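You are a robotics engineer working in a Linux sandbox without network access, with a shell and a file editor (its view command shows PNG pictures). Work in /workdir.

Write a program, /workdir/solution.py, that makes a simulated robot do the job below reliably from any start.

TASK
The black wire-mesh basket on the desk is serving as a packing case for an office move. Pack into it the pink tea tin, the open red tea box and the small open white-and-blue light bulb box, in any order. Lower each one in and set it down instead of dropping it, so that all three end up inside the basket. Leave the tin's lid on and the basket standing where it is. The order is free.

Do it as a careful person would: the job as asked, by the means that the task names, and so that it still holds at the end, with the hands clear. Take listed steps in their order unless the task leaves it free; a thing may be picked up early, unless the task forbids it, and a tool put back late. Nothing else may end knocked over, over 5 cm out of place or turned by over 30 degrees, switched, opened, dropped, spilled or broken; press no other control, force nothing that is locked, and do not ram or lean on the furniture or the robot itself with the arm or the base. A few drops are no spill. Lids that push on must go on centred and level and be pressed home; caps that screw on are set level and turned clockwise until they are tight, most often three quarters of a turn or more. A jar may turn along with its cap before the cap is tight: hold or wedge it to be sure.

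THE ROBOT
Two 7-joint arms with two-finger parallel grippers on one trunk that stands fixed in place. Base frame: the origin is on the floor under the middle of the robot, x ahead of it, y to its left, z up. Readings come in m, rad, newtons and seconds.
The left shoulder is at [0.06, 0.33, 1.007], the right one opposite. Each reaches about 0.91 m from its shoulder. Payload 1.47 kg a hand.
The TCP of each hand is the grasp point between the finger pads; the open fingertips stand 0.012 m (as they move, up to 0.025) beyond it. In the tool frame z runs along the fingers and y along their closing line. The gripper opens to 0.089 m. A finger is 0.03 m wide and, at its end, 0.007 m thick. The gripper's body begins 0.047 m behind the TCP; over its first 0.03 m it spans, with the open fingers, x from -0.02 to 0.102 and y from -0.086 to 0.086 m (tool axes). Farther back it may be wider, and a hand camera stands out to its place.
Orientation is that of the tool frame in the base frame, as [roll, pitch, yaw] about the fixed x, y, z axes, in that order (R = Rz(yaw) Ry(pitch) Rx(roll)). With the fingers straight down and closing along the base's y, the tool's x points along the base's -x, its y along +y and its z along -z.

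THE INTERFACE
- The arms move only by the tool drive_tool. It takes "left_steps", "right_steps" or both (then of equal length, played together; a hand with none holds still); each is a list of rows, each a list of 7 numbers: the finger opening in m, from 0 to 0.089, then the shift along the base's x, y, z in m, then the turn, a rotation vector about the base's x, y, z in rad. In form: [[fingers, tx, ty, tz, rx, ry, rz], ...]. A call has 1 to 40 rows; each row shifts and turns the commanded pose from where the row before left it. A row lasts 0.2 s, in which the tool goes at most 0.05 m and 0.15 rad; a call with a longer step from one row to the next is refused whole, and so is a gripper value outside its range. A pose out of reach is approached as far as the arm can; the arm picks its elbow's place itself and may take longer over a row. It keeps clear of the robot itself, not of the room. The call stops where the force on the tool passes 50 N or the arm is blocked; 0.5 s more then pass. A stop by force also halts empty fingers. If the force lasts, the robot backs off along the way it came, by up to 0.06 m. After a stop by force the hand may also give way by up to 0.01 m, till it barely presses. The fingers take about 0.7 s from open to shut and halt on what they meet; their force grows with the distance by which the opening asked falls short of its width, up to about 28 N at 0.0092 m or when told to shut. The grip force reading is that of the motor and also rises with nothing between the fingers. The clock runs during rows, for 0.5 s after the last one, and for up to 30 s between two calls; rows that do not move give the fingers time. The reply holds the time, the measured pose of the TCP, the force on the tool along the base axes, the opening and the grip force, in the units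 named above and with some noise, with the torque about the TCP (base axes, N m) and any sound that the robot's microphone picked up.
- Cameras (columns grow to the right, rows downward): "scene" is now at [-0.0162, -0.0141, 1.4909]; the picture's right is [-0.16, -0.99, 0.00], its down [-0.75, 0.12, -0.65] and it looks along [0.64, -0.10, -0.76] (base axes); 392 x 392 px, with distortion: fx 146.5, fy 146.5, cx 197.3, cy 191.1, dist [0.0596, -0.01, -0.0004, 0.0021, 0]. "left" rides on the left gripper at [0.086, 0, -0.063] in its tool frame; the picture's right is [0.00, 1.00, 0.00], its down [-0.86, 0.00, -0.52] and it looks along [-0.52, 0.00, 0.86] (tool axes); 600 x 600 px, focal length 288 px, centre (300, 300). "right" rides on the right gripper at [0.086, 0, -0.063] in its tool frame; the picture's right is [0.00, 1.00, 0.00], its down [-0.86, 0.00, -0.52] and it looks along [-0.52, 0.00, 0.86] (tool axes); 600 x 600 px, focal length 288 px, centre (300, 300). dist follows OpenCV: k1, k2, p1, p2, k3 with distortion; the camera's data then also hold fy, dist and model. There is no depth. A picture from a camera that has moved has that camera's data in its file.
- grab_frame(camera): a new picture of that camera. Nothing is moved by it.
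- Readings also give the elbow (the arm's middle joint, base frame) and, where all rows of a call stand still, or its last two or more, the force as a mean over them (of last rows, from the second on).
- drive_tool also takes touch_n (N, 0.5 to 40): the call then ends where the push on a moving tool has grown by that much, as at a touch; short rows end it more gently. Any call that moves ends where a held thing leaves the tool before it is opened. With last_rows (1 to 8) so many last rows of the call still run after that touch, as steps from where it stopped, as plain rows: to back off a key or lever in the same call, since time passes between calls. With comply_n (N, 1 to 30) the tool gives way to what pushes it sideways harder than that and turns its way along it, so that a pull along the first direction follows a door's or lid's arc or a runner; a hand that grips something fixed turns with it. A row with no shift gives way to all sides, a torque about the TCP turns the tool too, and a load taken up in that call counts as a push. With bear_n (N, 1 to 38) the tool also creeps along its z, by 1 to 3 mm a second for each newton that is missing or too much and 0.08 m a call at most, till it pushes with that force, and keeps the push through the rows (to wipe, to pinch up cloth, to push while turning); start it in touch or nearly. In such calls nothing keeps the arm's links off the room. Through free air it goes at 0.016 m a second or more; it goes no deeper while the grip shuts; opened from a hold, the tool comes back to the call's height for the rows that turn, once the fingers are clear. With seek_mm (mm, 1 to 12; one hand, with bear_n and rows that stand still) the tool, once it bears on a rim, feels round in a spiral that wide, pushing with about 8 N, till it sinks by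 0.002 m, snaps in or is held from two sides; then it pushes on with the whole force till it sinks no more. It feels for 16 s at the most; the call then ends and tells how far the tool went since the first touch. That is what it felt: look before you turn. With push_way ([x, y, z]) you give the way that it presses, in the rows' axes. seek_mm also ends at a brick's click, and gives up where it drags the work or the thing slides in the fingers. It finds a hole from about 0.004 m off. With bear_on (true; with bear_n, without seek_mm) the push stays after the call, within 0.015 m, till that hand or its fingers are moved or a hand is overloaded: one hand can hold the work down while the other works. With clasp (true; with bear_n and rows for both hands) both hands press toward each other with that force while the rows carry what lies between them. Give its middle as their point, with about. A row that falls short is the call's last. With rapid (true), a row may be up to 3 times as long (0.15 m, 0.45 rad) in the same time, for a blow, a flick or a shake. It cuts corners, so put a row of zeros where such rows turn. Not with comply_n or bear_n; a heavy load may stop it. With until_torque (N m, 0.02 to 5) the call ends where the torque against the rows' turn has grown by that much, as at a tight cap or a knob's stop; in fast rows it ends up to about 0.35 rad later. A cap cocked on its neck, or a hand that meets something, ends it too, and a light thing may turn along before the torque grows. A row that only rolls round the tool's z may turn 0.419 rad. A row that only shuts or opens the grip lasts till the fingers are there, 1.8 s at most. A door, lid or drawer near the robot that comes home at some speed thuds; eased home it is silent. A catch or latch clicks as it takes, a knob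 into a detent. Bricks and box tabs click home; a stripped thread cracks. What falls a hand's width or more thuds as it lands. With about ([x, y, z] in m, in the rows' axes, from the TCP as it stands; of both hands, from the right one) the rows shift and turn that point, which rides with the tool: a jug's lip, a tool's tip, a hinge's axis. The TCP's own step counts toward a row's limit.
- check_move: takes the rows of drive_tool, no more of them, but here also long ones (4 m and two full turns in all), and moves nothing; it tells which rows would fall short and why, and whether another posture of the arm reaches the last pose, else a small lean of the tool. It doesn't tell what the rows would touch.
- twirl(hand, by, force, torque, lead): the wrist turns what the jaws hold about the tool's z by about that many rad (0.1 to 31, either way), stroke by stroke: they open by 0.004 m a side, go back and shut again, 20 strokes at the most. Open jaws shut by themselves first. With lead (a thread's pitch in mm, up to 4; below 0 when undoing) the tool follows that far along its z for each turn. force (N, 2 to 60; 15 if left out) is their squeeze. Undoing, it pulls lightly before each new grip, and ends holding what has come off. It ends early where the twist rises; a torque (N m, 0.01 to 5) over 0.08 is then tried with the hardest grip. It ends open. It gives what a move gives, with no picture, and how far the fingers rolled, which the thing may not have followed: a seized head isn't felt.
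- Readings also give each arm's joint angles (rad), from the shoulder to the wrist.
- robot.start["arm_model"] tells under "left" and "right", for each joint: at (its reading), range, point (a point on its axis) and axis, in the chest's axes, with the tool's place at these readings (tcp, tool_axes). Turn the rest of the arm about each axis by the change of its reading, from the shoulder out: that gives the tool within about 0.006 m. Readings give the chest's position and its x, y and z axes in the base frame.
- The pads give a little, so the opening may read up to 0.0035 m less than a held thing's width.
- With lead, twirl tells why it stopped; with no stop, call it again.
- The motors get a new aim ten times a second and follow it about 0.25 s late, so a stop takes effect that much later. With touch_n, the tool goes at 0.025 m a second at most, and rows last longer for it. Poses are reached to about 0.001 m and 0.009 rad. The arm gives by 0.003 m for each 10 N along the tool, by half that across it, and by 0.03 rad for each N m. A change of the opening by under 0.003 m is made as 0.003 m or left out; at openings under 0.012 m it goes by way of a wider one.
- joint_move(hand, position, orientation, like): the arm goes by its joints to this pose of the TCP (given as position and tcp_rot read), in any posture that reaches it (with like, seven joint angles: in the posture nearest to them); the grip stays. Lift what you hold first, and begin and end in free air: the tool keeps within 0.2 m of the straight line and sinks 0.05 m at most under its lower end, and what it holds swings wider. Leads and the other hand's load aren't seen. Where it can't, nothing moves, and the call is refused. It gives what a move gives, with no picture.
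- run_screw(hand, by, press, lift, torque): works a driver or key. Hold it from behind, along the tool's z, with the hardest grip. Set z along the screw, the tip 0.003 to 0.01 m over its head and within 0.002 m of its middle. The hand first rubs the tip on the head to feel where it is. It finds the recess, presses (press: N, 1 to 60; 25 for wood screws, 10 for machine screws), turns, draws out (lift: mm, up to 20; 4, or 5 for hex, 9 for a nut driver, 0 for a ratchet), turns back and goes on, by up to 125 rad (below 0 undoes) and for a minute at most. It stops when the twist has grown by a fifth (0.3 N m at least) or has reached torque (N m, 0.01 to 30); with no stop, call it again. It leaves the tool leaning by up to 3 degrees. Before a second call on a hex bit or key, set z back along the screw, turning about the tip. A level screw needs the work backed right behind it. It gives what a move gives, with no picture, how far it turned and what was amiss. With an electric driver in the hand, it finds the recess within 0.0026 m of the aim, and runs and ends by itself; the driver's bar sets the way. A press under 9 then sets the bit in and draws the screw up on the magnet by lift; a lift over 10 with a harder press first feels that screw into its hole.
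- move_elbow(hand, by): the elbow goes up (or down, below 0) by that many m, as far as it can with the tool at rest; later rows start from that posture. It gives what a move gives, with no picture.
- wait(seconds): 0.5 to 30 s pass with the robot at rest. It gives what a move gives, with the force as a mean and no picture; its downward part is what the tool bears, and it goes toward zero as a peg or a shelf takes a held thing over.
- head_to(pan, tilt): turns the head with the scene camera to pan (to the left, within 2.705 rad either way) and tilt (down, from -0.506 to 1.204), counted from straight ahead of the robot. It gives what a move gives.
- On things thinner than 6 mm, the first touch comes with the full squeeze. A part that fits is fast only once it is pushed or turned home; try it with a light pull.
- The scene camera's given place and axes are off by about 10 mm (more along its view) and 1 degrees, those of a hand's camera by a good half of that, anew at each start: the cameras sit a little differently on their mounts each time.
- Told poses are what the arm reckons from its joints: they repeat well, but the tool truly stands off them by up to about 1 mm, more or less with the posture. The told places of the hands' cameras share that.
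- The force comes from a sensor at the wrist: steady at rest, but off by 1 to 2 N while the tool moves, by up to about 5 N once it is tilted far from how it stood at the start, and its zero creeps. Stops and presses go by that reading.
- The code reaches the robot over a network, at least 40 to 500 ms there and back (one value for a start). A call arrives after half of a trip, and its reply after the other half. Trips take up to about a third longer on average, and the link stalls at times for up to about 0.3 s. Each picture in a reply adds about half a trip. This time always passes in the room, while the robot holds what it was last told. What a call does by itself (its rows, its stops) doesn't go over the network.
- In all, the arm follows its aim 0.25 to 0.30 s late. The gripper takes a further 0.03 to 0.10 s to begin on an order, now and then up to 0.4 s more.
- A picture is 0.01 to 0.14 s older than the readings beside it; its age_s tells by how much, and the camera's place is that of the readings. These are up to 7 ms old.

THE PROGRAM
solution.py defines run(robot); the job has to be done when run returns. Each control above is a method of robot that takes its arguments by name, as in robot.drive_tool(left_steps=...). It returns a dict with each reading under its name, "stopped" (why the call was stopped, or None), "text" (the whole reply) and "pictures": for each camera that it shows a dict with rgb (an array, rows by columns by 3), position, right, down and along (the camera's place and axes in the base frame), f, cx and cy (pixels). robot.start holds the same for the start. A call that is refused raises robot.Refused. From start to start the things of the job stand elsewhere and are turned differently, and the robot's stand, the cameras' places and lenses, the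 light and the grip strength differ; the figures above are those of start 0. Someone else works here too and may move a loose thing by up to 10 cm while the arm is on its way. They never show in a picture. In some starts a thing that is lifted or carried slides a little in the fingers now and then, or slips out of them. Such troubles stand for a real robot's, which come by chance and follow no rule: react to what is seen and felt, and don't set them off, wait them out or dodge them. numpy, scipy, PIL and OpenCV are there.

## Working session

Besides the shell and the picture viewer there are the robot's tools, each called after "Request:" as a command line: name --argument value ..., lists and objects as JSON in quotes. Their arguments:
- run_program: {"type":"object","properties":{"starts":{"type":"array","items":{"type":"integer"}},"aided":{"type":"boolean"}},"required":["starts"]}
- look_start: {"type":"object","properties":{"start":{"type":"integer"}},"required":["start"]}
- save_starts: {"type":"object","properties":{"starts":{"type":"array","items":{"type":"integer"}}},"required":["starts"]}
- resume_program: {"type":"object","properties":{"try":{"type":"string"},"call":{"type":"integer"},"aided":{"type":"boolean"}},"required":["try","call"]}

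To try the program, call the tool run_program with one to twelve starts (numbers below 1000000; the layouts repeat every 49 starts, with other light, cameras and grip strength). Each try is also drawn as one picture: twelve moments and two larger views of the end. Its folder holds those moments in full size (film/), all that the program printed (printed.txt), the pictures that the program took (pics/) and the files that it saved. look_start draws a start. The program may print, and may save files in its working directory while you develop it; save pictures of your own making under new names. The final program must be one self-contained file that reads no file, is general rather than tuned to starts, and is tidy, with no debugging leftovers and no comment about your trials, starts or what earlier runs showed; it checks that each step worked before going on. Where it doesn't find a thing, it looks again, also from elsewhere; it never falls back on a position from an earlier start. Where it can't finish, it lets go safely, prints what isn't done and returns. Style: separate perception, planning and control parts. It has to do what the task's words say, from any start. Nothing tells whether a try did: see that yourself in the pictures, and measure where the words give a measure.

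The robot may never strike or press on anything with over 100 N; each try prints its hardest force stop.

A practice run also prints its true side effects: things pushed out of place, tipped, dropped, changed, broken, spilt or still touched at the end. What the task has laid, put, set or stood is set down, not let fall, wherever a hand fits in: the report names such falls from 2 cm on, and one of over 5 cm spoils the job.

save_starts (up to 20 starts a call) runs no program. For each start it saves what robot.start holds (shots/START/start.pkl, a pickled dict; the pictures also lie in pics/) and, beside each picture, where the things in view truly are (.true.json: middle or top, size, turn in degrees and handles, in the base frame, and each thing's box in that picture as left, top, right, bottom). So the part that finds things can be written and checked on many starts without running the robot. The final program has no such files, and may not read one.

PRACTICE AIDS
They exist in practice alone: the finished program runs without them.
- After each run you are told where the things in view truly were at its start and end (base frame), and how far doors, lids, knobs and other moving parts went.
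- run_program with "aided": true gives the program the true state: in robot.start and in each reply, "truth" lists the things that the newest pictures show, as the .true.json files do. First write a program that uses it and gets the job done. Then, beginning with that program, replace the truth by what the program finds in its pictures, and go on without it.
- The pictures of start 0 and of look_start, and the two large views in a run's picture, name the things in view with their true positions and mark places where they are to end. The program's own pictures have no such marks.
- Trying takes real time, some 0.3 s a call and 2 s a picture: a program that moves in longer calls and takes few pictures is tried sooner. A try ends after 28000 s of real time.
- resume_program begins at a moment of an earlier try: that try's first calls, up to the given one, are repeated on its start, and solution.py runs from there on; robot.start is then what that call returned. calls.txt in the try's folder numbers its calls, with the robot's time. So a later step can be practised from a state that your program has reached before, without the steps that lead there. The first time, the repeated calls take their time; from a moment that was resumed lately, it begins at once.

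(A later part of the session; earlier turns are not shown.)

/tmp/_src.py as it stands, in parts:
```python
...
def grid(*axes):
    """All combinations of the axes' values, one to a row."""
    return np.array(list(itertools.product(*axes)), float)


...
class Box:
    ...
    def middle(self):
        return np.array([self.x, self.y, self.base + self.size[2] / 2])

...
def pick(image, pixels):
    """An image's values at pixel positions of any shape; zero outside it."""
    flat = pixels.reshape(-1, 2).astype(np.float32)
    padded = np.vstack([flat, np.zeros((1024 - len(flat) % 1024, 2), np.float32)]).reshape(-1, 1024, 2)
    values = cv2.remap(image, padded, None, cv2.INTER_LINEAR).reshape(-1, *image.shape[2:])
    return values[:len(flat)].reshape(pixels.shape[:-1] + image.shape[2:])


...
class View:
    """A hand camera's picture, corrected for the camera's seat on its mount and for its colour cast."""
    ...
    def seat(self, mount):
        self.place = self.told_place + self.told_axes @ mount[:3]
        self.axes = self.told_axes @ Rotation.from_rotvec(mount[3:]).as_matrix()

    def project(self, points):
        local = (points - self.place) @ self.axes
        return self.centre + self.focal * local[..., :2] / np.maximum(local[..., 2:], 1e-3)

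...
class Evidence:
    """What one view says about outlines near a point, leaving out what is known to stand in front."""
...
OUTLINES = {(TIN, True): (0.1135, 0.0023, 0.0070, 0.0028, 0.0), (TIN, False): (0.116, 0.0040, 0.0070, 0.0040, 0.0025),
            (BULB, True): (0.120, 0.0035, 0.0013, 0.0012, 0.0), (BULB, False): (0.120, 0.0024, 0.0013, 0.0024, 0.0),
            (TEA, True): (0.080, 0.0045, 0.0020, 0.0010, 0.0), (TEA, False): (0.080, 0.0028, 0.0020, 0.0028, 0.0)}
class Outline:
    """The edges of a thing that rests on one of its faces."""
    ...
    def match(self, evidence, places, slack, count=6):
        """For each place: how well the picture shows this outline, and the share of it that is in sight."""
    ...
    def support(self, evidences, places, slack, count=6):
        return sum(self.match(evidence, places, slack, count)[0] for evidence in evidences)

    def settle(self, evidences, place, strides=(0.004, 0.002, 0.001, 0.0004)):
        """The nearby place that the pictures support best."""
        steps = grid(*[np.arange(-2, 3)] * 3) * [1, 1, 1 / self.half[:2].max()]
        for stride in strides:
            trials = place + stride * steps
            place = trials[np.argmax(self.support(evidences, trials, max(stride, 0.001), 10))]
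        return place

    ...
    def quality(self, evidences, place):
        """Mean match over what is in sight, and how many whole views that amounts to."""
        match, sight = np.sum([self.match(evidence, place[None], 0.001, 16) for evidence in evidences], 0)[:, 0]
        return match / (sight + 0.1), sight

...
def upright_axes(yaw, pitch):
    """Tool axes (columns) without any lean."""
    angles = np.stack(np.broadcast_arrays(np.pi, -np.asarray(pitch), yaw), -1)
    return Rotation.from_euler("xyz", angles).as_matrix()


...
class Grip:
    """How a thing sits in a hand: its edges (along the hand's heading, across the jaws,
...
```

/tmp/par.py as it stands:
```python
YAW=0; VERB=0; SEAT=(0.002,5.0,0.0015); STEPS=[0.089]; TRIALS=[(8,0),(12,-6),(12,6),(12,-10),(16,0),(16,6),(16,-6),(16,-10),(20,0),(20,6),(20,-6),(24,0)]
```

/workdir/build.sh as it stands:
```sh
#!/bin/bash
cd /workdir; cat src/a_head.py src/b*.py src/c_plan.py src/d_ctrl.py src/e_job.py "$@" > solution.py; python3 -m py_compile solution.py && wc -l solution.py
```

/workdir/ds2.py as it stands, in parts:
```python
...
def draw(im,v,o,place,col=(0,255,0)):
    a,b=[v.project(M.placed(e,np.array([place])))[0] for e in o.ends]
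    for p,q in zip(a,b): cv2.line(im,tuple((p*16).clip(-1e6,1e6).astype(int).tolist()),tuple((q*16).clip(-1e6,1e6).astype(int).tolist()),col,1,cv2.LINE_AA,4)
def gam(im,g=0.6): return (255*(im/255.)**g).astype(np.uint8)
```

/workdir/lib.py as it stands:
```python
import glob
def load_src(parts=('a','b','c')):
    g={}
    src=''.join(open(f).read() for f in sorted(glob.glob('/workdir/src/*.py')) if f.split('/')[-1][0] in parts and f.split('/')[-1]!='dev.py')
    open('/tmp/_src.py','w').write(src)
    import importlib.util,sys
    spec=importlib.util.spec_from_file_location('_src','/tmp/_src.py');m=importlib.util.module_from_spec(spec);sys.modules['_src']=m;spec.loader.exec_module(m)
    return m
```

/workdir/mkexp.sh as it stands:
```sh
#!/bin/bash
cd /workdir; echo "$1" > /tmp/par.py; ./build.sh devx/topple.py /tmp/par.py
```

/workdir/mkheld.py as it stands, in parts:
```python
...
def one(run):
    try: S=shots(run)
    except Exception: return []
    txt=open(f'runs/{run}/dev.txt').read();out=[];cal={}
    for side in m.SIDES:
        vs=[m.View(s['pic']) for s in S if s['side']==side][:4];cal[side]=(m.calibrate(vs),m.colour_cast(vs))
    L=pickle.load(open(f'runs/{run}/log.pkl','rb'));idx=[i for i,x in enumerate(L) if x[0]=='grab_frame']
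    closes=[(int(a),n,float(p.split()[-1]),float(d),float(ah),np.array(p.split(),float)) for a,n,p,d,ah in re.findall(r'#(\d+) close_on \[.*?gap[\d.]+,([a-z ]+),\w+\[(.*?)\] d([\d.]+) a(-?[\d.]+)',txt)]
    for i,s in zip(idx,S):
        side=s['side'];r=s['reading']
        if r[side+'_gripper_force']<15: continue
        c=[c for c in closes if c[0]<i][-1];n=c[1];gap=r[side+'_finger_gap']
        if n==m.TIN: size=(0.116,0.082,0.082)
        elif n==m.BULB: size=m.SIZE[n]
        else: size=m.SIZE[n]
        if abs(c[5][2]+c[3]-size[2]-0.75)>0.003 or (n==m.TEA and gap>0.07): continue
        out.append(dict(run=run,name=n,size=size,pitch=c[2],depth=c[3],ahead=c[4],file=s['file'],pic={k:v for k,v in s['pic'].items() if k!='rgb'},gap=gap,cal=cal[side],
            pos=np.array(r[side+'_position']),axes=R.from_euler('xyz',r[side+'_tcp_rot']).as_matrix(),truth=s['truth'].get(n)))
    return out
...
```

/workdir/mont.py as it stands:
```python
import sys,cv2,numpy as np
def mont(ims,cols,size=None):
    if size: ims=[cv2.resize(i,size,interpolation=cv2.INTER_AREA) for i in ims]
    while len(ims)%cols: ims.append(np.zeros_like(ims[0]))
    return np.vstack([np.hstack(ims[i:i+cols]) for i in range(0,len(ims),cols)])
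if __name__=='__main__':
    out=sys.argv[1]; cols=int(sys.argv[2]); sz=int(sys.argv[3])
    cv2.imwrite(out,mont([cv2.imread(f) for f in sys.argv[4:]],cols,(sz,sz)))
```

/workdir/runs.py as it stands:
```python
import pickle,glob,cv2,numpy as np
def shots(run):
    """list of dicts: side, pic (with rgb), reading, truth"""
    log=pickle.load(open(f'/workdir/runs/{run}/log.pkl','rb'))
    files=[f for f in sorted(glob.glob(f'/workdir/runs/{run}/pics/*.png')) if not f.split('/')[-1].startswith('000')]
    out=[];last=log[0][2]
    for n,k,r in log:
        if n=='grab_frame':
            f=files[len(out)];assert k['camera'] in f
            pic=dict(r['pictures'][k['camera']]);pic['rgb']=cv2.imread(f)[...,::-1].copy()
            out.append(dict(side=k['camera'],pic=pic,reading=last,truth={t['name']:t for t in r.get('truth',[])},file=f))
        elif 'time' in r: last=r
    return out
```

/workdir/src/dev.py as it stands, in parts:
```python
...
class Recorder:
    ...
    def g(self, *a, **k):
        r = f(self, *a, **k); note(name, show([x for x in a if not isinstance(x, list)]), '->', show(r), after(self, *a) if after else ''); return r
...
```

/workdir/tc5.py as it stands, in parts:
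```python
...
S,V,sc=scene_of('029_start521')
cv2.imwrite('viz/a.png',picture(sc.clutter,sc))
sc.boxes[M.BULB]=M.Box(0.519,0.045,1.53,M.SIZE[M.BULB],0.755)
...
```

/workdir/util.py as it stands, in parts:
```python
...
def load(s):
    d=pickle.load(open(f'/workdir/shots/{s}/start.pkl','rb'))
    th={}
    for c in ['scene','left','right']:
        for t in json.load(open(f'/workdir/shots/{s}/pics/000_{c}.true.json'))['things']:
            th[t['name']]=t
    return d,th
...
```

```bash
cd /workdir && sed -i "s/<='033'/<='032'/; s/Pool(4)/Pool(2)/" mkheld.py && time OMP_NUM_THREADS=1 OPENBLAS_NUM_THREADS=1 python3 mkheld.py; cat > theld3.py <<'EOF'
import pickle,copy,sys,numpy as np,cv2
from lib import load_src
from scipy.spatial.transform import Rotation as R
M=load_src();D=pickle.load(open('heldset.pkl','rb'))
def view(d):
    pic=dict(d['pic']);pic['rgb']=cv2.imread(d['file'])[...,::-1].copy();v=M.View(pic,d['gap']);v.seat(d['cal'][0]);v.cast=d['cal'][1];return v
def setup(d):
    v=view(d);g=M.Grip(d['size'],d['pitch'],d['ahead'],d['depth'])
    level=d['axes']@M.upright_axes(0.0,g.pitch).T   # columns: heading, left, up of the nominal thing
    F=level[:,[0,2,1]]*[1,1,-1]
    ev=M.Evidence(v,d['pos']);w=copy.copy(v);w.place=(v.place-d['pos'])@F;w.axes=F.T@v.axes;ev.view=w
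    o=M.Outline(d['name'],(g.size[0],g.size[2],g.size[1]),-g.size[1]/2);o.middle[2]=0
    if d['name']==M.TIN: o.ends=[e+[0,0,0.0025] for e in o.ends]
    return v,ev,o,F,np.array([-g.ahead,g.depth-g.size[2]/2,0.0])
def fit(d):
    v,ev,o,F,nom=setup(d)
    tr=nom+M.grid(np.arange(-0.016,0.0161,0.002),np.arange(-0.03,0.0061,0.002),np.arange(-0.24,0.241,0.04))
    p=o.settle([ev],tr[np.argmax(o.support([ev],tr,0.0015,6))],(0.001,0.0004))
    return p,nom,o.quality([ev],p),o.quality([ev],nom),F,(v,ev,o)
if __name__=='__main__':
    res=[]
    for d in D:
        p,nom,q,q0,F,_=fit(d);t=d['truth']
        if t:
            tr=(np.array(t['centre'])-d['pos'])@F
            up=[F@[np.cos(p[2]),np.sin(p[2]),0]*s for s in(1,-1)] if d['name']==M.TIN else [F@[-np.sin(p[2]),np.cos(p[2]),0]]
            te=min(abs(np.degrees(np.arccos(u[2]))-t['tilt']) for u in up)
            res.append((d['name'],d['file'],*((p-nom)*[1000,1000,57.3]),*((p[:2]-tr[:2])*1000),te,q[0],q[1],q0[0],d['pitch']))
    pickle.dump(res,open('/tmp/res.pkl','wb'))
    for n in M.SIZE:
        r=np.array([x[2:] for x in res if x[0]==n]);print(n,len(r))
        for j,l in enumerate('dx dz da ex ez etilt q sight q0'.split()): print('  ',l,np.round(np.percentile(r[:,j],[0,5,25,50,75,95,100]),2))
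EOF
time python3 theld3.py
```

```text
384 312
tea tin 103
   dx [-18.4  -13.84  -2.8   -0.4    1.     3.58  15.  ]
   dz [-32.8  -27.64  -9.9   -7.2   -4.4   -0.44   2.  ]
   da [-15.73  -8.75  -2.29   0.4    2.29   6.95  15.73]
   ex [-19.11 -14.54  -2.19  -0.21   1.48   3.93  13.8 ]
   ez [-30.1  -23.44  -3.91  -2.32  -0.78   2.02   4.4 ]
   etilt [ 0.    0.06  0.24  0.5   1.46  9.06 17.27]
   q [0.62 0.79 0.91 1.04 1.15 1.23 1.35]
   sight [0.43 0.52 0.59 0.63 0.66 0.82 1.  ]
   q0 [-0.08  0.02  0.2   0.28  0.56  0.73  1.03]
light bulb box 104
   dx [-13.   -11.91  -3.7   -2.5   -1.     5.88  18.8 ]
   dz [-31.   -29.94 -25.45 -14.3   -5.85  -2.43   0.6 ]
   da [-16.43 -12.27   1.91   3.25   6.02  13.17  16.43]
   ex [-13.82 -11.3   -3.93  -2.16  -0.46   6.71  18.09]
   ez [-32.25 -29.36 -24.12  -8.62  -3.6   -1.04   1.01]
   etilt [2.0000e-02 1.5000e-01 6.7000e-01 1.4900e+00 3.4400e+00 1.6230e+01
 1.7562e+02]
   q [0.46 0.54 0.69 0.92 1.06 1.17 1.28]
   sight [0.37 0.39 0.43 0.59 0.73 0.82 0.86]
   q0 [0.08 0.17 0.34 0.53 0.64 0.88 1.01]
tea box 105
   dx [-7.6  -4.4  -2.6  -1.4   1.6   8.88 12.6 ]
   dz [-32.8 -32.8 -27.4 -21.4 -13.6  -8.4  -5.8]
   da [-7.2   2.98  4.58  5.73  9.82 14.51 15.23]
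   ex [-6.96 -3.78 -2.03 -0.45  2.01  9.07 13.12]
   ez [-32.4  -31.19 -24.31 -16.76 -11.05  -7.58   7.7 ]
   etilt [ 0.19  1.89  3.23  4.66  8.78 12.67 15.56]
   q [0.53 0.73 0.86 0.97 1.08 1.21 1.38]
   sight [0.49 0.56 0.62 0.65 0.78 0.82 0.88]
   q0 [-0.08 -0.03  0.06  0.17  0.33  0.55  0.67]
real	3m22.045s
user	6m10.430s
sys	0m26.432s

real	0m39.953s
user	0m39.488s
sys	0m1.776s
```

```bash
cd /workdir && cat > theld4.py <<'EOF'
from theld3 import *
from mont import mont
from ds2 import draw,gam
T=[d for d in D if d['name']==M.TIN and d['truth']]
ims=[]
for d in T[3::9][:12]:
    p,nom,q,q0,F,(v,ev,o)=fit(d);im=gam(v.rgb[...,::-1].copy(),0.7)
    tr=(np.array(d['truth']['centre'])-d['pos'])@F
    draw(im,ev.view,o,p,(0,255,0));draw(im,ev.view,o,np.r_[tr[:2],0],(0,255,255))
    cv2.putText(im,f"p{d['pitch']} {np.round((p[:2]-tr[:2])*1000)}",(5,30),0,1,(255,255,255),2);ims.append(im)
cv2.imwrite('viz/a.png',mont(ims,4,(400,400)))
EOF
python3 theld4.py
```

```text
(no output)
```

View /workdir/viz/a.png

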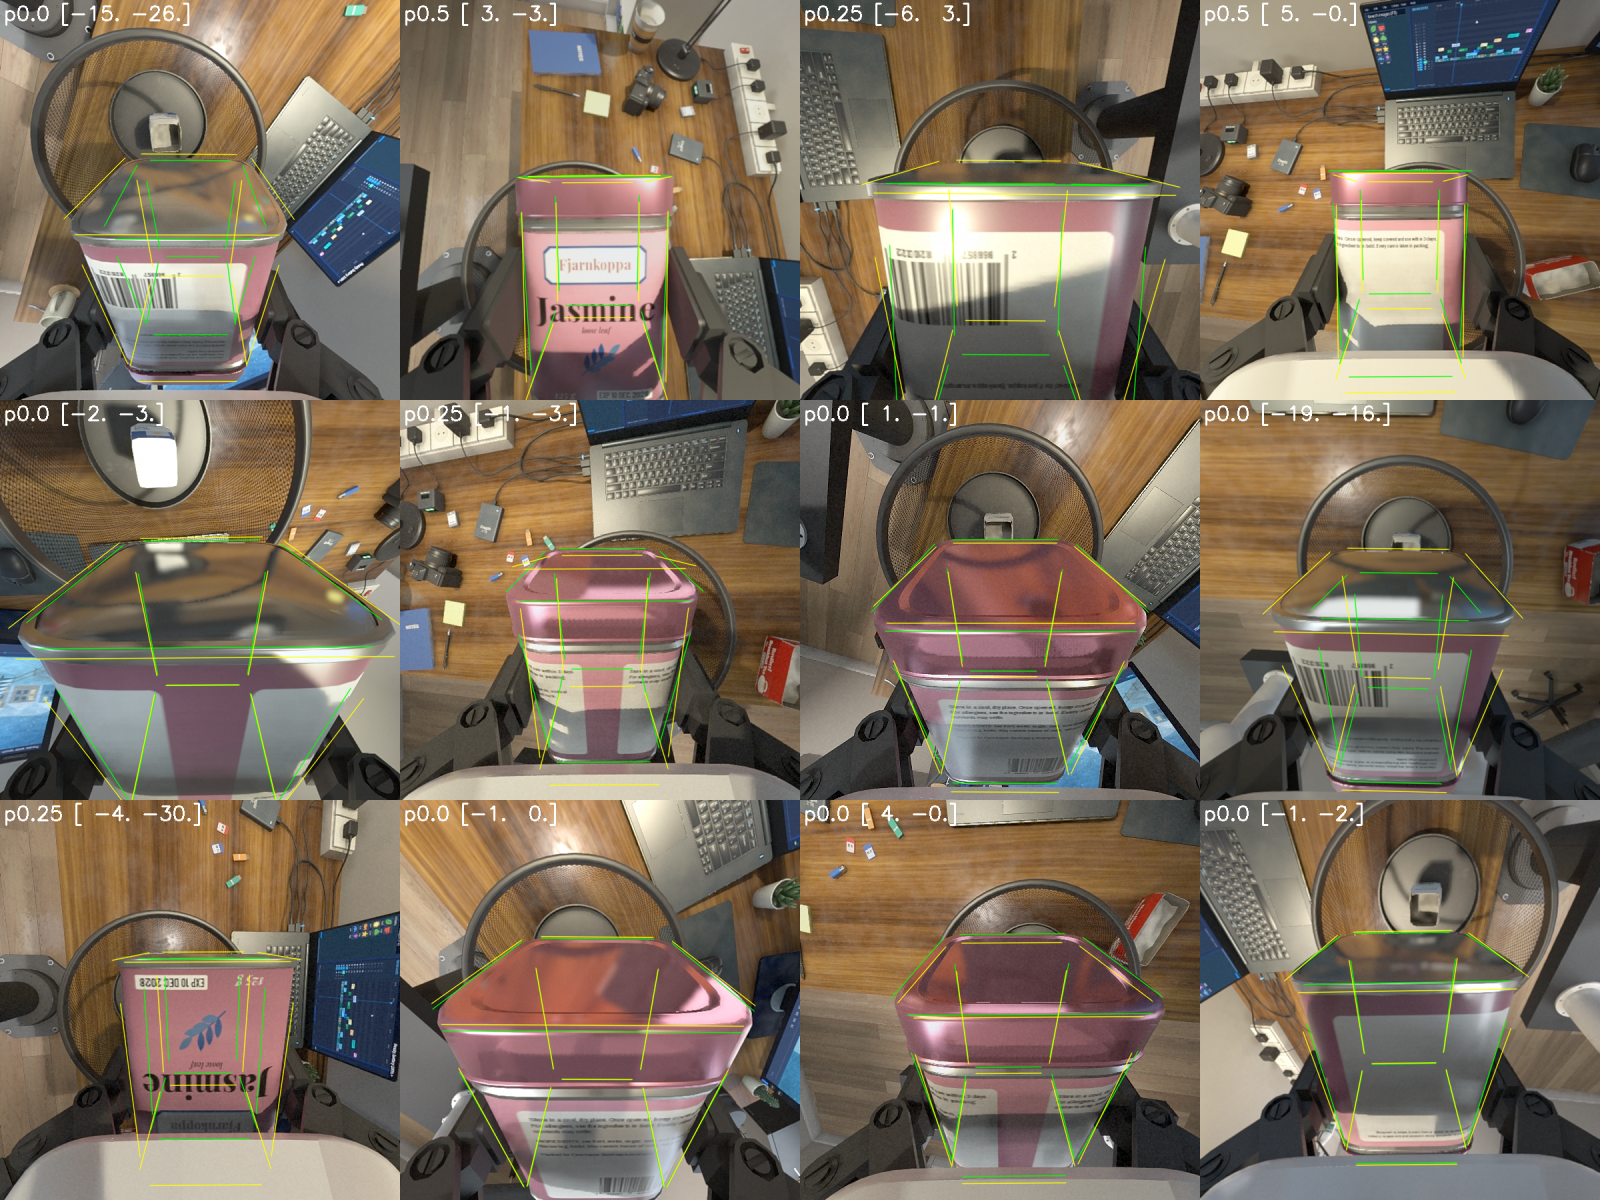

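```bash
cd /workdir && ./mkexp.sh "YAW=-np.pi/4; VERB=0; SEAT=(0.002,5.0,0.0015); STEPS=[0.089]; TRIALS=[(8,0),(0,0),(4,-6),(4,6),(12,-6),(12,6),(12,-10),(16,6),(16,-10),(20,0),(20,6),(20,-6),(24,0),(24,-8),(28,0),(28,-8),(32,0)]"
```

```text
1585 solution.py
```

Request:
resume_program --try "033_start596" --call 86 --aided true

```text
start 596: the program ran to its end; ended at 366 s after 136 calls; force stops 0; side effects: none; picture: runs/039_start596/film.png
truly, at the start (base frame, m): tea tin middle [0.58, -0.305, 0.806], turned 49.0 degrees; waste paper basket middle [0.634, -0.075, 0.895], turned 82.0 degrees; tea box middle [0.533, -0.509, 0.789], turned 138.0 degrees; light bulb box middle [0.576, 0.253, 0.809], turned 5.0 degrees
truly, at the end (base frame, m): tea tin middle [0.616, -0.102, 0.817], turned 168.0 degrees; waste paper basket middle [0.634, -0.076, 0.895], turned 82.0 degrees; tea box middle [0.533, -0.509, 0.789], turned 138.0 degrees; light bulb box middle [0.646, -0.031, 0.82], turned 159.0 degrees; lid middle [0.612, -0.112, 0.866], turned 168.0 degrees; touchpad middle [0.899, 0.05, 0.776], slid to -0.0 (shut 0.0, open 0.001); mouse battery cover middle [0.868, -0.302, 0.778], turned -102.0 degrees; space bar middle [0.958, 0.057, 0.788], slid to -0.0 (shut 0.0, open 0.001); computer mouse middle [0.891, -0.307, 0.764], turned -102.0 degrees; laptop middle [0.966, 0.05, 0.781], turned -90.0 degrees; mouse mat middle [0.901, -0.299, 0.751], turned -99.0 degrees
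truly, parts that move: touchpad slides from 0 (shut) to 1 (open) mm: -0 at the start, -0 to -0 on the way, -0 at the end; right arrow key slides from 0 (shut) to 1 (open) mm: -0 at the start, -0 to -0 on the way, -0 at the end; down arrow key slides from 0 (shut) to 1 (open) mm: -0 at the start, -0 to -0 on the way, -0 at the end; left arrow key slides from 0 (shut) to 1 (open) mm: -0 at the start, -0 to -0 on the way, -0 at the end; end key slides from 0 (shut) to 1 (open) mm: -0 at the start, -0 to -0 on the way, -0 at the end; up arrow key slides from 0 (shut) to 1 (open) mm: -0 at the start, -0 to -0 on the way, -0 at the end; second control key slides from 0 (shut) to 1 (open) mm: -0 at the start, -0 to -0 on the way, -0 at the end; home key slides from 0 (shut) to 1 (open) mm: -0 at the start, -0 to -0 on the way, -0 at the end
```

```bash
cd /workdir && cat $(ls -d runs/* | tail -1)/exp.txt
```

```text
   grip 5.0 z0 0.9313 8 0 z 0.93 f -1.0 before 8 88 0.914 after 9 87 0.913 bulb moved [0. 0.]
   grip 5.2 z0 0.9219 0 0 z 0.9201 f -1.0 before -1 90 0.912 after -2 90 0.912 bulb moved [0. 0.]
   grip 5.0 z0 0.9296 4 -6 z 0.9226 f -2.8 before 6 87 0.915 after 7 85 0.912 bulb moved [3. 3.]
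   grip 5.2 z0 0.928 4 6 z 0.924 f 0.3 before 3 90 0.912 after 3 90 0.912 bulb moved [-1. -2.]
   grip 5.6 z0 0.9301 12 -6 z 0.9224 f -2.8 before 13 86 0.915 after 12 87 0.912 bulb moved [3. 3.]
   grip 5.2 z0 0.9244 12 6 z 0.9211 f -1.9 before 10 88 0.913 after 8 89 0.912 bulb moved [-1. -1.]
   grip 5.0 z0 0.931 12 -10 z 0.9216 f -1.5 before 13 86 0.913 after 13 87 0.913 bulb moved [0. 0.]
   grip 4.3 z0 0.9237 16 6 z 0.9205 f -2.4 before 15 86 0.914 after 13 87 0.913 bulb moved [1. 0.]
   grip 5.4 z0 0.9292 16 -10 z 0.9213 f -2.4 before 16 86 0.913 after 35 12 0.817 bulb moved [ 7. 44.]
```

```bash
cd /workdir && cat > theld5.py <<'EOF'
from theld3 import *
T=[d for d in D if d['name']==M.TIN and d['truth']]
S=[setup(d) for d in T]
steps=M.grid(np.arange(-0.018,0.0181,0.002),np.arange(-0.02,0.0021,0.002),np.arange(-0.24,0.241,0.04))
def trial(outl,prior,norm,verbose=False):
    M.OUTLINES[M.TIN,False]=outl+(0.0,);E=[]
    for d,(v,ev,_,F,nom) in zip(T,S):
        o=M.Outline(M.TIN,(0.116,0.082,0.082),-0.041)
        m,s=o.match(ev,nom+steps,0.001,8)
        sc=(m/(s+0.1) if norm else m)-prior*np.linalg.norm(steps*[1,1,0.05],axis=1)
        p=nom+steps[np.argmax(sc)];tr=(np.array(d['truth']['centre'])-d['pos'])@F
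        up=[F@[np.cos(p[2]),np.sin(p[2]),0]*s for s in(1,-1)];te=min(abs(np.degrees(np.arccos(u[2]))-d['truth']['tilt']) for u in up)
        E.append((*((p[:2]-tr[:2])*1000),te,(tr[0]-nom[0])*1000,d['pitch'],np.degrees(p[2])))
    E=np.array(E);print(outl,prior,norm,'ex',np.round(np.percentile(E[:,0],[0,2,16,50,84,98,100]),1),'ez',np.round(np.percentile(E[:,1],[2,50,98]),1),'et',np.round(np.percentile(E[:,2],[50,90,100]),1),'n>4',(abs(E[:,0])>4).sum())
    return E
if __name__=='__main__':
    for outl in((0.116,0.004,0.007,0.004),(0.113,0.004,0.007,0.004),(0.113,0.003,0.007,0.003),(0.113,0.003,0.0055,0.003)):
        for prior,norm in((0,0),(8,0),(8,1),(16,1)): E=trial(outl,prior,norm)
    print('true dx',np.round(np.percentile(E[:,3],[0,2,16,50,84,98,100]),1))
EOF
time python3 theld5.py
```

```text
(0.116, 0.004, 0.007, 0.004) 0 0 ex [-20.4 -10.8  -3.4  -0.4   2.3   4.7   7.4] ez [-13.7  -1.9   3.1] et [ 0.5  4.2 14.1] n>4 14
(0.116, 0.004, 0.007, 0.004) 8 0 ex [-7.7 -6.3 -2.4 -0.3  1.9  4.   5. ] ez [-5.9 -1.3  3.1] et [0.4 2.4 9.4] n>4 7
(0.116, 0.004, 0.007, 0.004) 8 1 ex [-12.6 -10.4  -3.5  -0.4   1.9   4.    4.8] ez [-5.9 -0.9  4.8] et [ 0.5  4.4 11.7] n>4 16
(0.116, 0.004, 0.007, 0.004) 16 1 ex [-12.6  -7.9  -3.1  -0.4   2.    4.7   4.8] ez [-4.4 -0.3  6. ] et [ 0.5  4.4 20. ] n>4 15
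(0.113, 0.004, 0.007, 0.004) 0 0 ex [-20.4  -6.3  -1.4   1.2   3.7   6.9  12.4] ez [-14.8  -2.    3.3] et [ 0.5  4.  15.8] n>4 22
(0.113, 0.004, 0.007, 0.004) 8 0 ex [-6.9 -6.3 -1.4  1.1  3.6  5.6  7. ] ez [-7.7 -1.6  3.3] et [0.5 2.6 9.4] n>4 19
(0.113, 0.004, 0.007, 0.004) 8 1 ex [-12.6  -9.6  -1.6   0.9   3.1   5.    6.7] ez [-6.  -0.8  4.5] et [ 0.5  4.9 12. ] n>4 25
(0.113, 0.004, 0.007, 0.004) 16 1 ex [-12.6  -9.5  -1.5   1.    3.1   5.    6.7] ez [-4.6 -0.4  4.5] et [ 0.5  4.9 11.7] n>4 22
(0.113, 0.003, 0.007, 0.003) 0 0 ex [-18.1  -8.8  -1.6   0.8   2.9   9.3  12.4] ez [-17.3  -3.5   2.7] et [ 0.5  4.2 15.8] n>4 19
(0.113, 0.003, 0.007, 0.003) 8 0 ex [-6.6 -5.7 -1.5  0.8  2.8  4.7  7. ] ez [-6.7 -2.3  2.7] et [0.4 2.6 9.4] n>4 13
(0.113, 0.003, 0.007, 0.003) 8 1 ex [-12.6 -10.1  -2.4   0.4   2.8   4.8   5.6] ez [-5.8 -1.7  4.4] et [ 0.5  4.9 12. ] n>4 23
(0.113, 0.003, 0.007, 0.003) 16 1 ex [-12.5  -7.9  -1.7   0.6   2.8   4.8   5.6] ez [-4.8 -1.4  4.4] et [ 0.5  4.9 12. ] n>4 20
(0.113, 0.003, 0.0055, 0.003) 0 0 ex [-18.1 -13.4  -2.1   0.6   2.8   6.9  12.4] ez [-14.   -5.3   2.6] et [ 0.5  4.1 15.8] n>4 19
(0.113, 0.003, 0.0055, 0.003) 8 0 ex [-7.1 -5.  -1.5  0.8  2.8  4.7  7. ] ez [-9.5 -3.5  4. ] et [0.5 2.6 9.4] n>4 13
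(0.113, 0.003, 0.0055, 0.003) 8 1 ex [-10.6  -9.9  -3.    0.3   2.8   4.8   5.6] ez [-8.7 -1.9  4. ] et [ 0.5  6.  11.7] n>4 23
(0.113, 0.003, 0.0055, 0.003) 16 1 ex [-9.9 -7.7 -2.1  0.8  3.1  5.   5.8] ez [-6.8 -1.1  5.2] et [ 0.7  5.1 15.6] n>4 22
true dx [-12.8  -8.7  -3.3   0.1   2.6   4.9   7.4]
real	0m52.408s
user	0m52.981s
sys	0m3.141s
```

```bash
cd /workdir && cat > theld6.py <<'EOF'
from theld5 import *
E=trial((0.116,0.004,0.007,0.004),8,0)
for d,e in zip(T,E):
    if abs(e[3])>5.5 or abs(e[0])>4 or abs(e[5])>5 or e[2]>4: print(d['file'][5:],'true dx %.0f err %.0f ez %.0f et %.0f pitch %.2f tilt %.0f'%(e[3],e[0],e[1],e[2],e[4],e[5]))
for d in D:
    if d['name']==M.TIN and d['run'] in('032_start600','031_start596'):
        v,ev,_,F,nom=setup(d);o=M.Outline(M.TIN,(0.116,0.082,0.082),-0.041)
        m,s=o.match(ev,nom+steps,0.001,8);print(d['run'],steps[np.argmax(m-8*np.linalg.norm(steps*[1,1,0.05],axis=1))])
EOF
python3 theld6.py
```

```text
(0.116, 0.004, 0.007, 0.004) 8 0 ex [-7.7 -6.3 -2.4 -0.3  1.9  4.   5. ] ez [-5.9 -1.3  3.1] et [0.4 2.4 9.4] n>4 7
dir/runs/020_start10/pics/146_left.png true dx -7 err 1 ez -5 et 1 pitch 0.25 tilt 9
dir/runs/020_start20/pics/082_right.png true dx 0 err -6 ez 0 et 3 pitch 0.25 tilt -7
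dir/runs/021_start11/pics/107_right.png true dx -9 err 5 ez 2 et 0 pitch 0.00 tilt 0
dir/runs/021_start14/pics/148_right.png true dx -6 err 0 ez -2 et 0 pitch 0.00 tilt 0
dir/runs/021_start5/pics/100_right.png true dx -8 err 2 ez 2 et 0 pitch 0.00 tilt 0
dir/runs/021_start7/pics/086_left.png true dx 1 err -7 ez 2 et 9 pitch 0.25 tilt -11
dir/runs/022_start27/pics/084_right.png true dx -1 err 5 ez 0 et 4 pitch 0.50 tilt 7
dir/runs/022_start8/pics/158_right.png true dx -9 err 3 ez 0 et 0 pitch 0.00 tilt 0
dir/runs/023_start32/pics/169_right.png true dx 6 err -2 ez -2 et 0 pitch 0.00 tilt 0
dir/runs/023_start33/pics/153_right.png true dx 2 err -0 ez -6 et 4 pitch 0.00 tilt 2
dir/runs/024_start349/pics/108_left.png true dx -7 err 3 ez 1 et 0 pitch 0.25 tilt 2
dir/runs/024_start36/pics/084_right.png true dx -2 err -2 ez -4 et 0 pitch 0.25 tilt 11
dir/runs/027_start491/pics/128_left.png true dx 2 err -8 ez 1 et 9 pitch 0.25 tilt -11
dir/runs/027_start492/pics/103_right.png true dx 3 err -5 ez -1 et 4 pitch 0.00 tilt -7
dir/runs/028_start505/pics/108_right.png true dx -13 err 3 ez -4 et 1 pitch 0.00 tilt 2
dir/runs/028_start507/pics/106_right.png true dx 7 err -3 ez -3 et 0 pitch 0.00 tilt 0
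dir/runs/029_start516/pics/086_right.png true dx 5 err -5 ez -3 et 0 pitch 0.00 tilt -2
dir/runs/029_start517/pics/230_left.png true dx -2 err 2 ez -1 et 1 pitch 0.25 tilt 7
dir/runs/030_start527/pics/083_right.png true dx -6 err 4 ez -0 et 0 pitch 0.00 tilt 2
031_start596 [-1.00000000e-02 -8.00000000e-03  5.55111512e-17]
032_start600 [ 0.01  -0.014  0.04 ]
```

```bash
cd /workdir && cat > theld7.py <<'EOF'
from theld5 import *
from mont import mont
from ds2 import gam
ims=[];k=0
for d,(v,ev,_,F,nom) in zip(T,S):
    lean=np.degrees(np.arccos(F[2,1]))
    if d['pitch']!=0 or lean>8 or abs(d['truth']['tilt']-90)>4: continue
    tr=(np.array(d['truth']['centre'])-d['pos'])@F
    a,l=np.meshgrid(np.arange(0.07,-0.07,-0.00025),np.arange(-0.045,0.045,0.00025),indexing='ij')
    P=np.stack([tr[0]+a,tr[1]+0.037+0*a,tr[2]+l],-1)
    im=gam(M.pick(v.rgb[...,::-1].copy(),ev.view.project(P)),0.7)
    for x in(0.06,0.05,0.04,-0.04,-0.05,-0.06): r=int((0.07-x)/0.00025);im[r,:25]=(0,255,0)
    for x in(-0.04,-0.03,0.03,0.04): im[:25,int((x+0.045)/0.00025)]=(0,255,0)
    ims.append(im)
print(len(ims));cv2.imwrite('viz/a.png',mont([cv2.resize(i,(270,420),interpolation=cv2.INTER_AREA) for i in ims[:12]],6))
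EOF
python3 theld7.py
```

```text
30
```

View /workdir/viz/a.png

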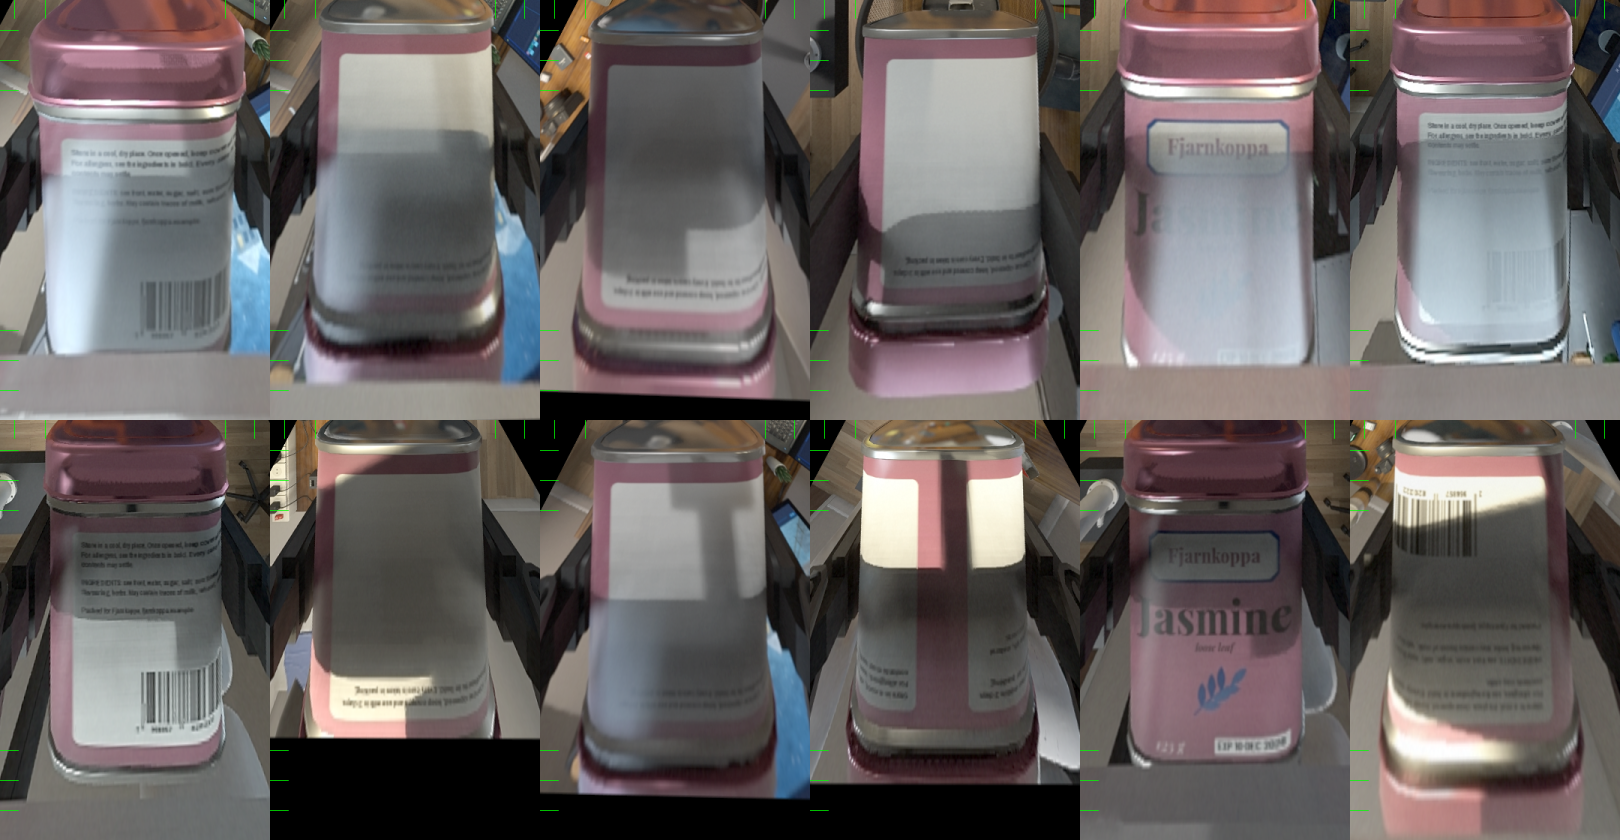

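```bash
cd /workdir && cat > theld8.py <<'EOF'
from theld3 import *
from runs import shots
import collections
out=collections.defaultdict(list);cache={}
for d in D:
    if not d['truth']: continue
    S=cache.get(d['run']) or cache.setdefault(d['run'],[{k:v for k,v in s.items() if k!='pic'} for s in shots(d['run'])])
    i=[s['file'] for s in S].index(d['file']);n=d['name']
    if i+1>=len(S) or n not in S[i+1]['truth'] or S[i+1]['reading'][S[i+1]['side']+'_gripper_force']>15: continue
    g=M.Grip(d['size'],d['pitch'],d['ahead'],d['depth']);level=d['axes']@M.upright_axes(0.0,g.pitch).T
    a=(np.array(d['truth']['centre'])-d['pos'])@level
    s=S[i+1];side=s['side'];A=R.from_euler('xyz',s['reading'][side+'_tcp_rot']).as_matrix();lv=A@M.upright_axes(0.0,g.pitch).T
    p=np.array(s['reading'][side+'_position']);t=np.array(s['truth'][n]['centre'])
    h=lv[:2,0]/np.linalg.norm(lv[:2,0])
    out[n].append(((a[0]+g.ahead)*1000,((t-p)[:2]@h+g.ahead)*1000,d['run']))
for n,v in out.items():
    x=np.array([q[:2] for q in v]);print(n,len(x),'overhead dx',np.round(np.percentile(x[:,0],[0,5,50,95,100])),'final',np.round(np.percentile(x[:,1],[0,5,50,95,100])),'change',np.round(np.percentile(x[:,1]-x[:,0],[0,5,50,95,100])))
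print([(round(a),round(b)) for a,b,r in out[M.TIN] if abs(a)>5 or abs(b)>5])
EOF
python3 theld8.py
```

```text
light bulb box 104 overhead dx [-2. -2. -0.  2.  4.] final [-5. -2.  0.  3.  5.] change [-3. -1.  0.  3.  4.]
tea tin 103 overhead dx [-13.  -7.   0.   4.   7.] final [-13.  -6.  -0.   4.  11.] change [-5. -3. -0.  2.  7.]
tea box 103 overhead dx [-6. -3. -1.  2.  4.] final [-6. -3. -0.  3.  9.] change [-3. -2.  0.  3.  9.]
[(-7, -1), (-4, -6), (-9, -10), (-6, -6), (-8, -13), (-9, -10), (6, 10), (4, 11), (-7, -3), (-5, -4), (-13, -11), (7, 7), (-6, -8)]
```

```bash
cd /workdir && cat build.sh && wc -l src/*.py && cat src/d_ctrl.py
```

```text
#!/bin/bash
cd /workdir; cat src/a_head.py src/b*.py src/c_plan.py src/d_ctrl.py src/e_job.py "$@" > solution.py; python3 -m py_compile solution.py && wc -l solution.py
  102 src/a_head.py
  171 src/b1_view.py
  123 src/b2_fit.py
  111 src/b3_find.py
  161 src/b4_scene.py
  511 src/c_plan.py
  157 src/d_ctrl.py
   55 src/dev.py
  211 src/e_job.py
 1602 total


# =============================================================================
# Control
# =============================================================================

ROW_SHIFT, ROW_TURN, ROWS_PER_CALL = 0.045, 0.135, 40
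CARRY_SHIFT, GENTLE_SHIFT, LANDING_SHIFT = 0.035, 0.005, 0.0025
TOUCH_FORCE = 3.5
LEAST_SQUEEZE, THINNEST = 0.0015, 0.014
WOUND_SHOULDER = 2.3


class Hand:
    """One arm with its gripper and camera."""

    def __init__(self, robot, side):
        self.robot, self.side = robot, side
        self.reading = robot.start
        self.opening = FULL_OPENING
        self.mount, self.cast = None, None
        yaw = np.arctan2(self.axes[1, 0], self.axes[0, 0])
        way = np.sign(robot.start["arm_model"][side]["axis"][6][2])
        wound = bearing(side, self.position) + way * self.read("joint angles")[6]
        self.pose = np.r_[self.position, wound + wrap(yaw - wound), 0.0]

    def read(self, what):
        return self.reading[f"{self.side}_{what}"]

    @property
    def position(self):
        return np.array(self.read("position"))

    @property
    def axes(self):
        return Rotation.from_euler("xyz", self.read("tcp_rot")).as_matrix()

    @property
    def gap(self):
        return self.read("finger_gap")

    @property
    def is_high(self):
        return self.position[2] > BASKET_RIM + 0.1

    def holds(self, grip):
        """Whether something of the right width keeps the fingers from closing as far as they were told."""
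        return self.gap - self.opening > LEAST_SQUEEZE and -THINNEST < self.gap - grip.size[1] < 0.005

    def drive(self, rows, **options):
        rows = [[float(self.opening), *map(float, row)] for row in rows]
        try:
            self.reading = self.robot.drive_tool(**{f"{self.side}_steps": rows}, **options)
        except self.robot.Refused:
            return False
        return self.reading["stopped"] is None

    def sample_path(self, waypoints, shift):
        """Poses from here through the waypoints, near enough to each other to be rows."""
        poses, start = [], np.r_[self.position, self.pose[3:]]
        for end in waypoints:
            count = int(np.linalg.norm(end[:3] - start[:3]) / shift) + 1
            while True:
                leg = np.linspace(start, end, count + 1)
                axes = Rotation.from_matrix(tool_axes(self.side, leg))
                if (axes[1:] * axes[:-1].inv()).magnitude().max() < ROW_TURN or count > 100:
                    break
                count += 1 + count // 8
            poses.extend(leg[1:])
            start = end
        return np.array(poses)

    def move(self, *waypoints, shift=ROW_SHIFT, **options):
        """Goes through the waypoints; tells whether it got to the last."""
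        poses = self.sample_path([np.array(waypoint, float) for waypoint in waypoints], shift)
        axes = Rotation.from_matrix(tool_axes(self.side, poses))
        places = np.vstack([self.position, poses[:, :3]])
        turns = Rotation.concatenate([Rotation.from_matrix([self.axes]), axes])
        rows = []
        for row in np.c_[np.diff(places, axis=0), (turns[1:] * turns[:-1].inv()).as_rotvec()]:
            parts = int(np.linalg.norm(row[3:]) / 0.145) + 1
            rows += [row / parts] * parts
        ran = all(self.drive(rows[first:first + ROWS_PER_CALL], **options)
                  for first in range(0, len(rows), ROWS_PER_CALL))
        off = (np.linalg.norm(poses[:, :3] - self.position, axis=1)
               + 0.1 * (axes * Rotation.from_matrix(self.axes).inv()).magnitude())
        arrived = ran and off[-1] < 0.012
        self.pose = poses[-1] if arrived else np.r_[self.position, poses[np.argmin(off), 3:]]
        return arrived

    def feel(self, *waypoints, shift=GENTLE_SHIFT):
        """Goes slowly through the waypoints and stops at a touch; tells whether the way was free."""
        return self.move(*waypoints, shift=shift, touch_n=TOUCH_FORCE)

    def retrace(self, station, shift=CARRY_SHIFT):
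        """Goes up along what is left of a station's way."""
        ahead = [pose for pose in station.way_up if pose[2] > self.pose[2] + 0.002]
        return self.move(*ahead or [station.overhead], shift=shift)

    def rise(self, shift=ROW_SHIFT):
        """Goes straight up over all things on the desk; with a joint at its stop, that goes only bit by bit."""
        for _ in range(10):
            if not self.is_high:
                self.move(raised(self.pose, CARRY_HEIGHT), shift=shift)
            if self.is_high or self.reading["stopped"]:
                break
        return self.is_high

    def unwind(self):
        """Swings a shoulder that has wound up toward its stops back to its usual posture; tells whether it did."""
        angles = self.read("joint angles")
        if abs(angles[0]) + abs(angles[2]) < WOUND_SHOULDER or not self.is_high:
            return False
        usual = [-OUTWARD[self.side] * bearing(self.side, self.position), 0.3, 0.0, angles[3], 0.0, *angles[5:]]
        try:
            self.reading = self.robot.joint_move(hand=self.side, position=self.read("position"),
                                                 orientation=self.read("tcp_rot"), like=list(map(float, usual)))
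        except self.robot.Refused:
            return False
        return True

    def travel(self, pose, shift=ROW_SHIFT):
        """Goes over all things on the desk to a high pose; tells whether it got there."""
        arrived = self.rise(shift) and self.move(pose, shift=shift)
        return self.move(pose, shift=shift) if self.unwind() else arrived

    def park(self):
        outward = OUTWARD[self.side]
        rest = np.array([0.30, 0.47 * outward, 1.22, 0.3 * outward, 0.2])
        if np.abs(self.pose - rest).max() > 0.02:
            self.travel(rest)

    def set_fingers(self, opening):
        self.opening = opening
        self.drive([np.zeros(6)] * 3)
        if opening > 0 and self.gap < opening - 0.003:
            self.drive([np.zeros(6)] * 3)

    def look(self, load=None):
        view = View(self.robot.grab_frame(camera=self.side)["pictures"][self.side], self.gap, load)
        if self.mount is not None:
            view.seat(self.mount)
            view.cast = self.cast
        return view

    def look_from(self, poses):
        """A view from each of the poses; the first such tour also calibrates the camera."""
        self.opening = FULL_OPENING
        views = []
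        for pose in poses:
            self.travel(pose)
            views.append(self.look())
        if self.mount is None:
            self.mount, self.cast = calibrate(views), colour_cast(views)
            for view in views:
                view.cast = self.cast
        return views
```

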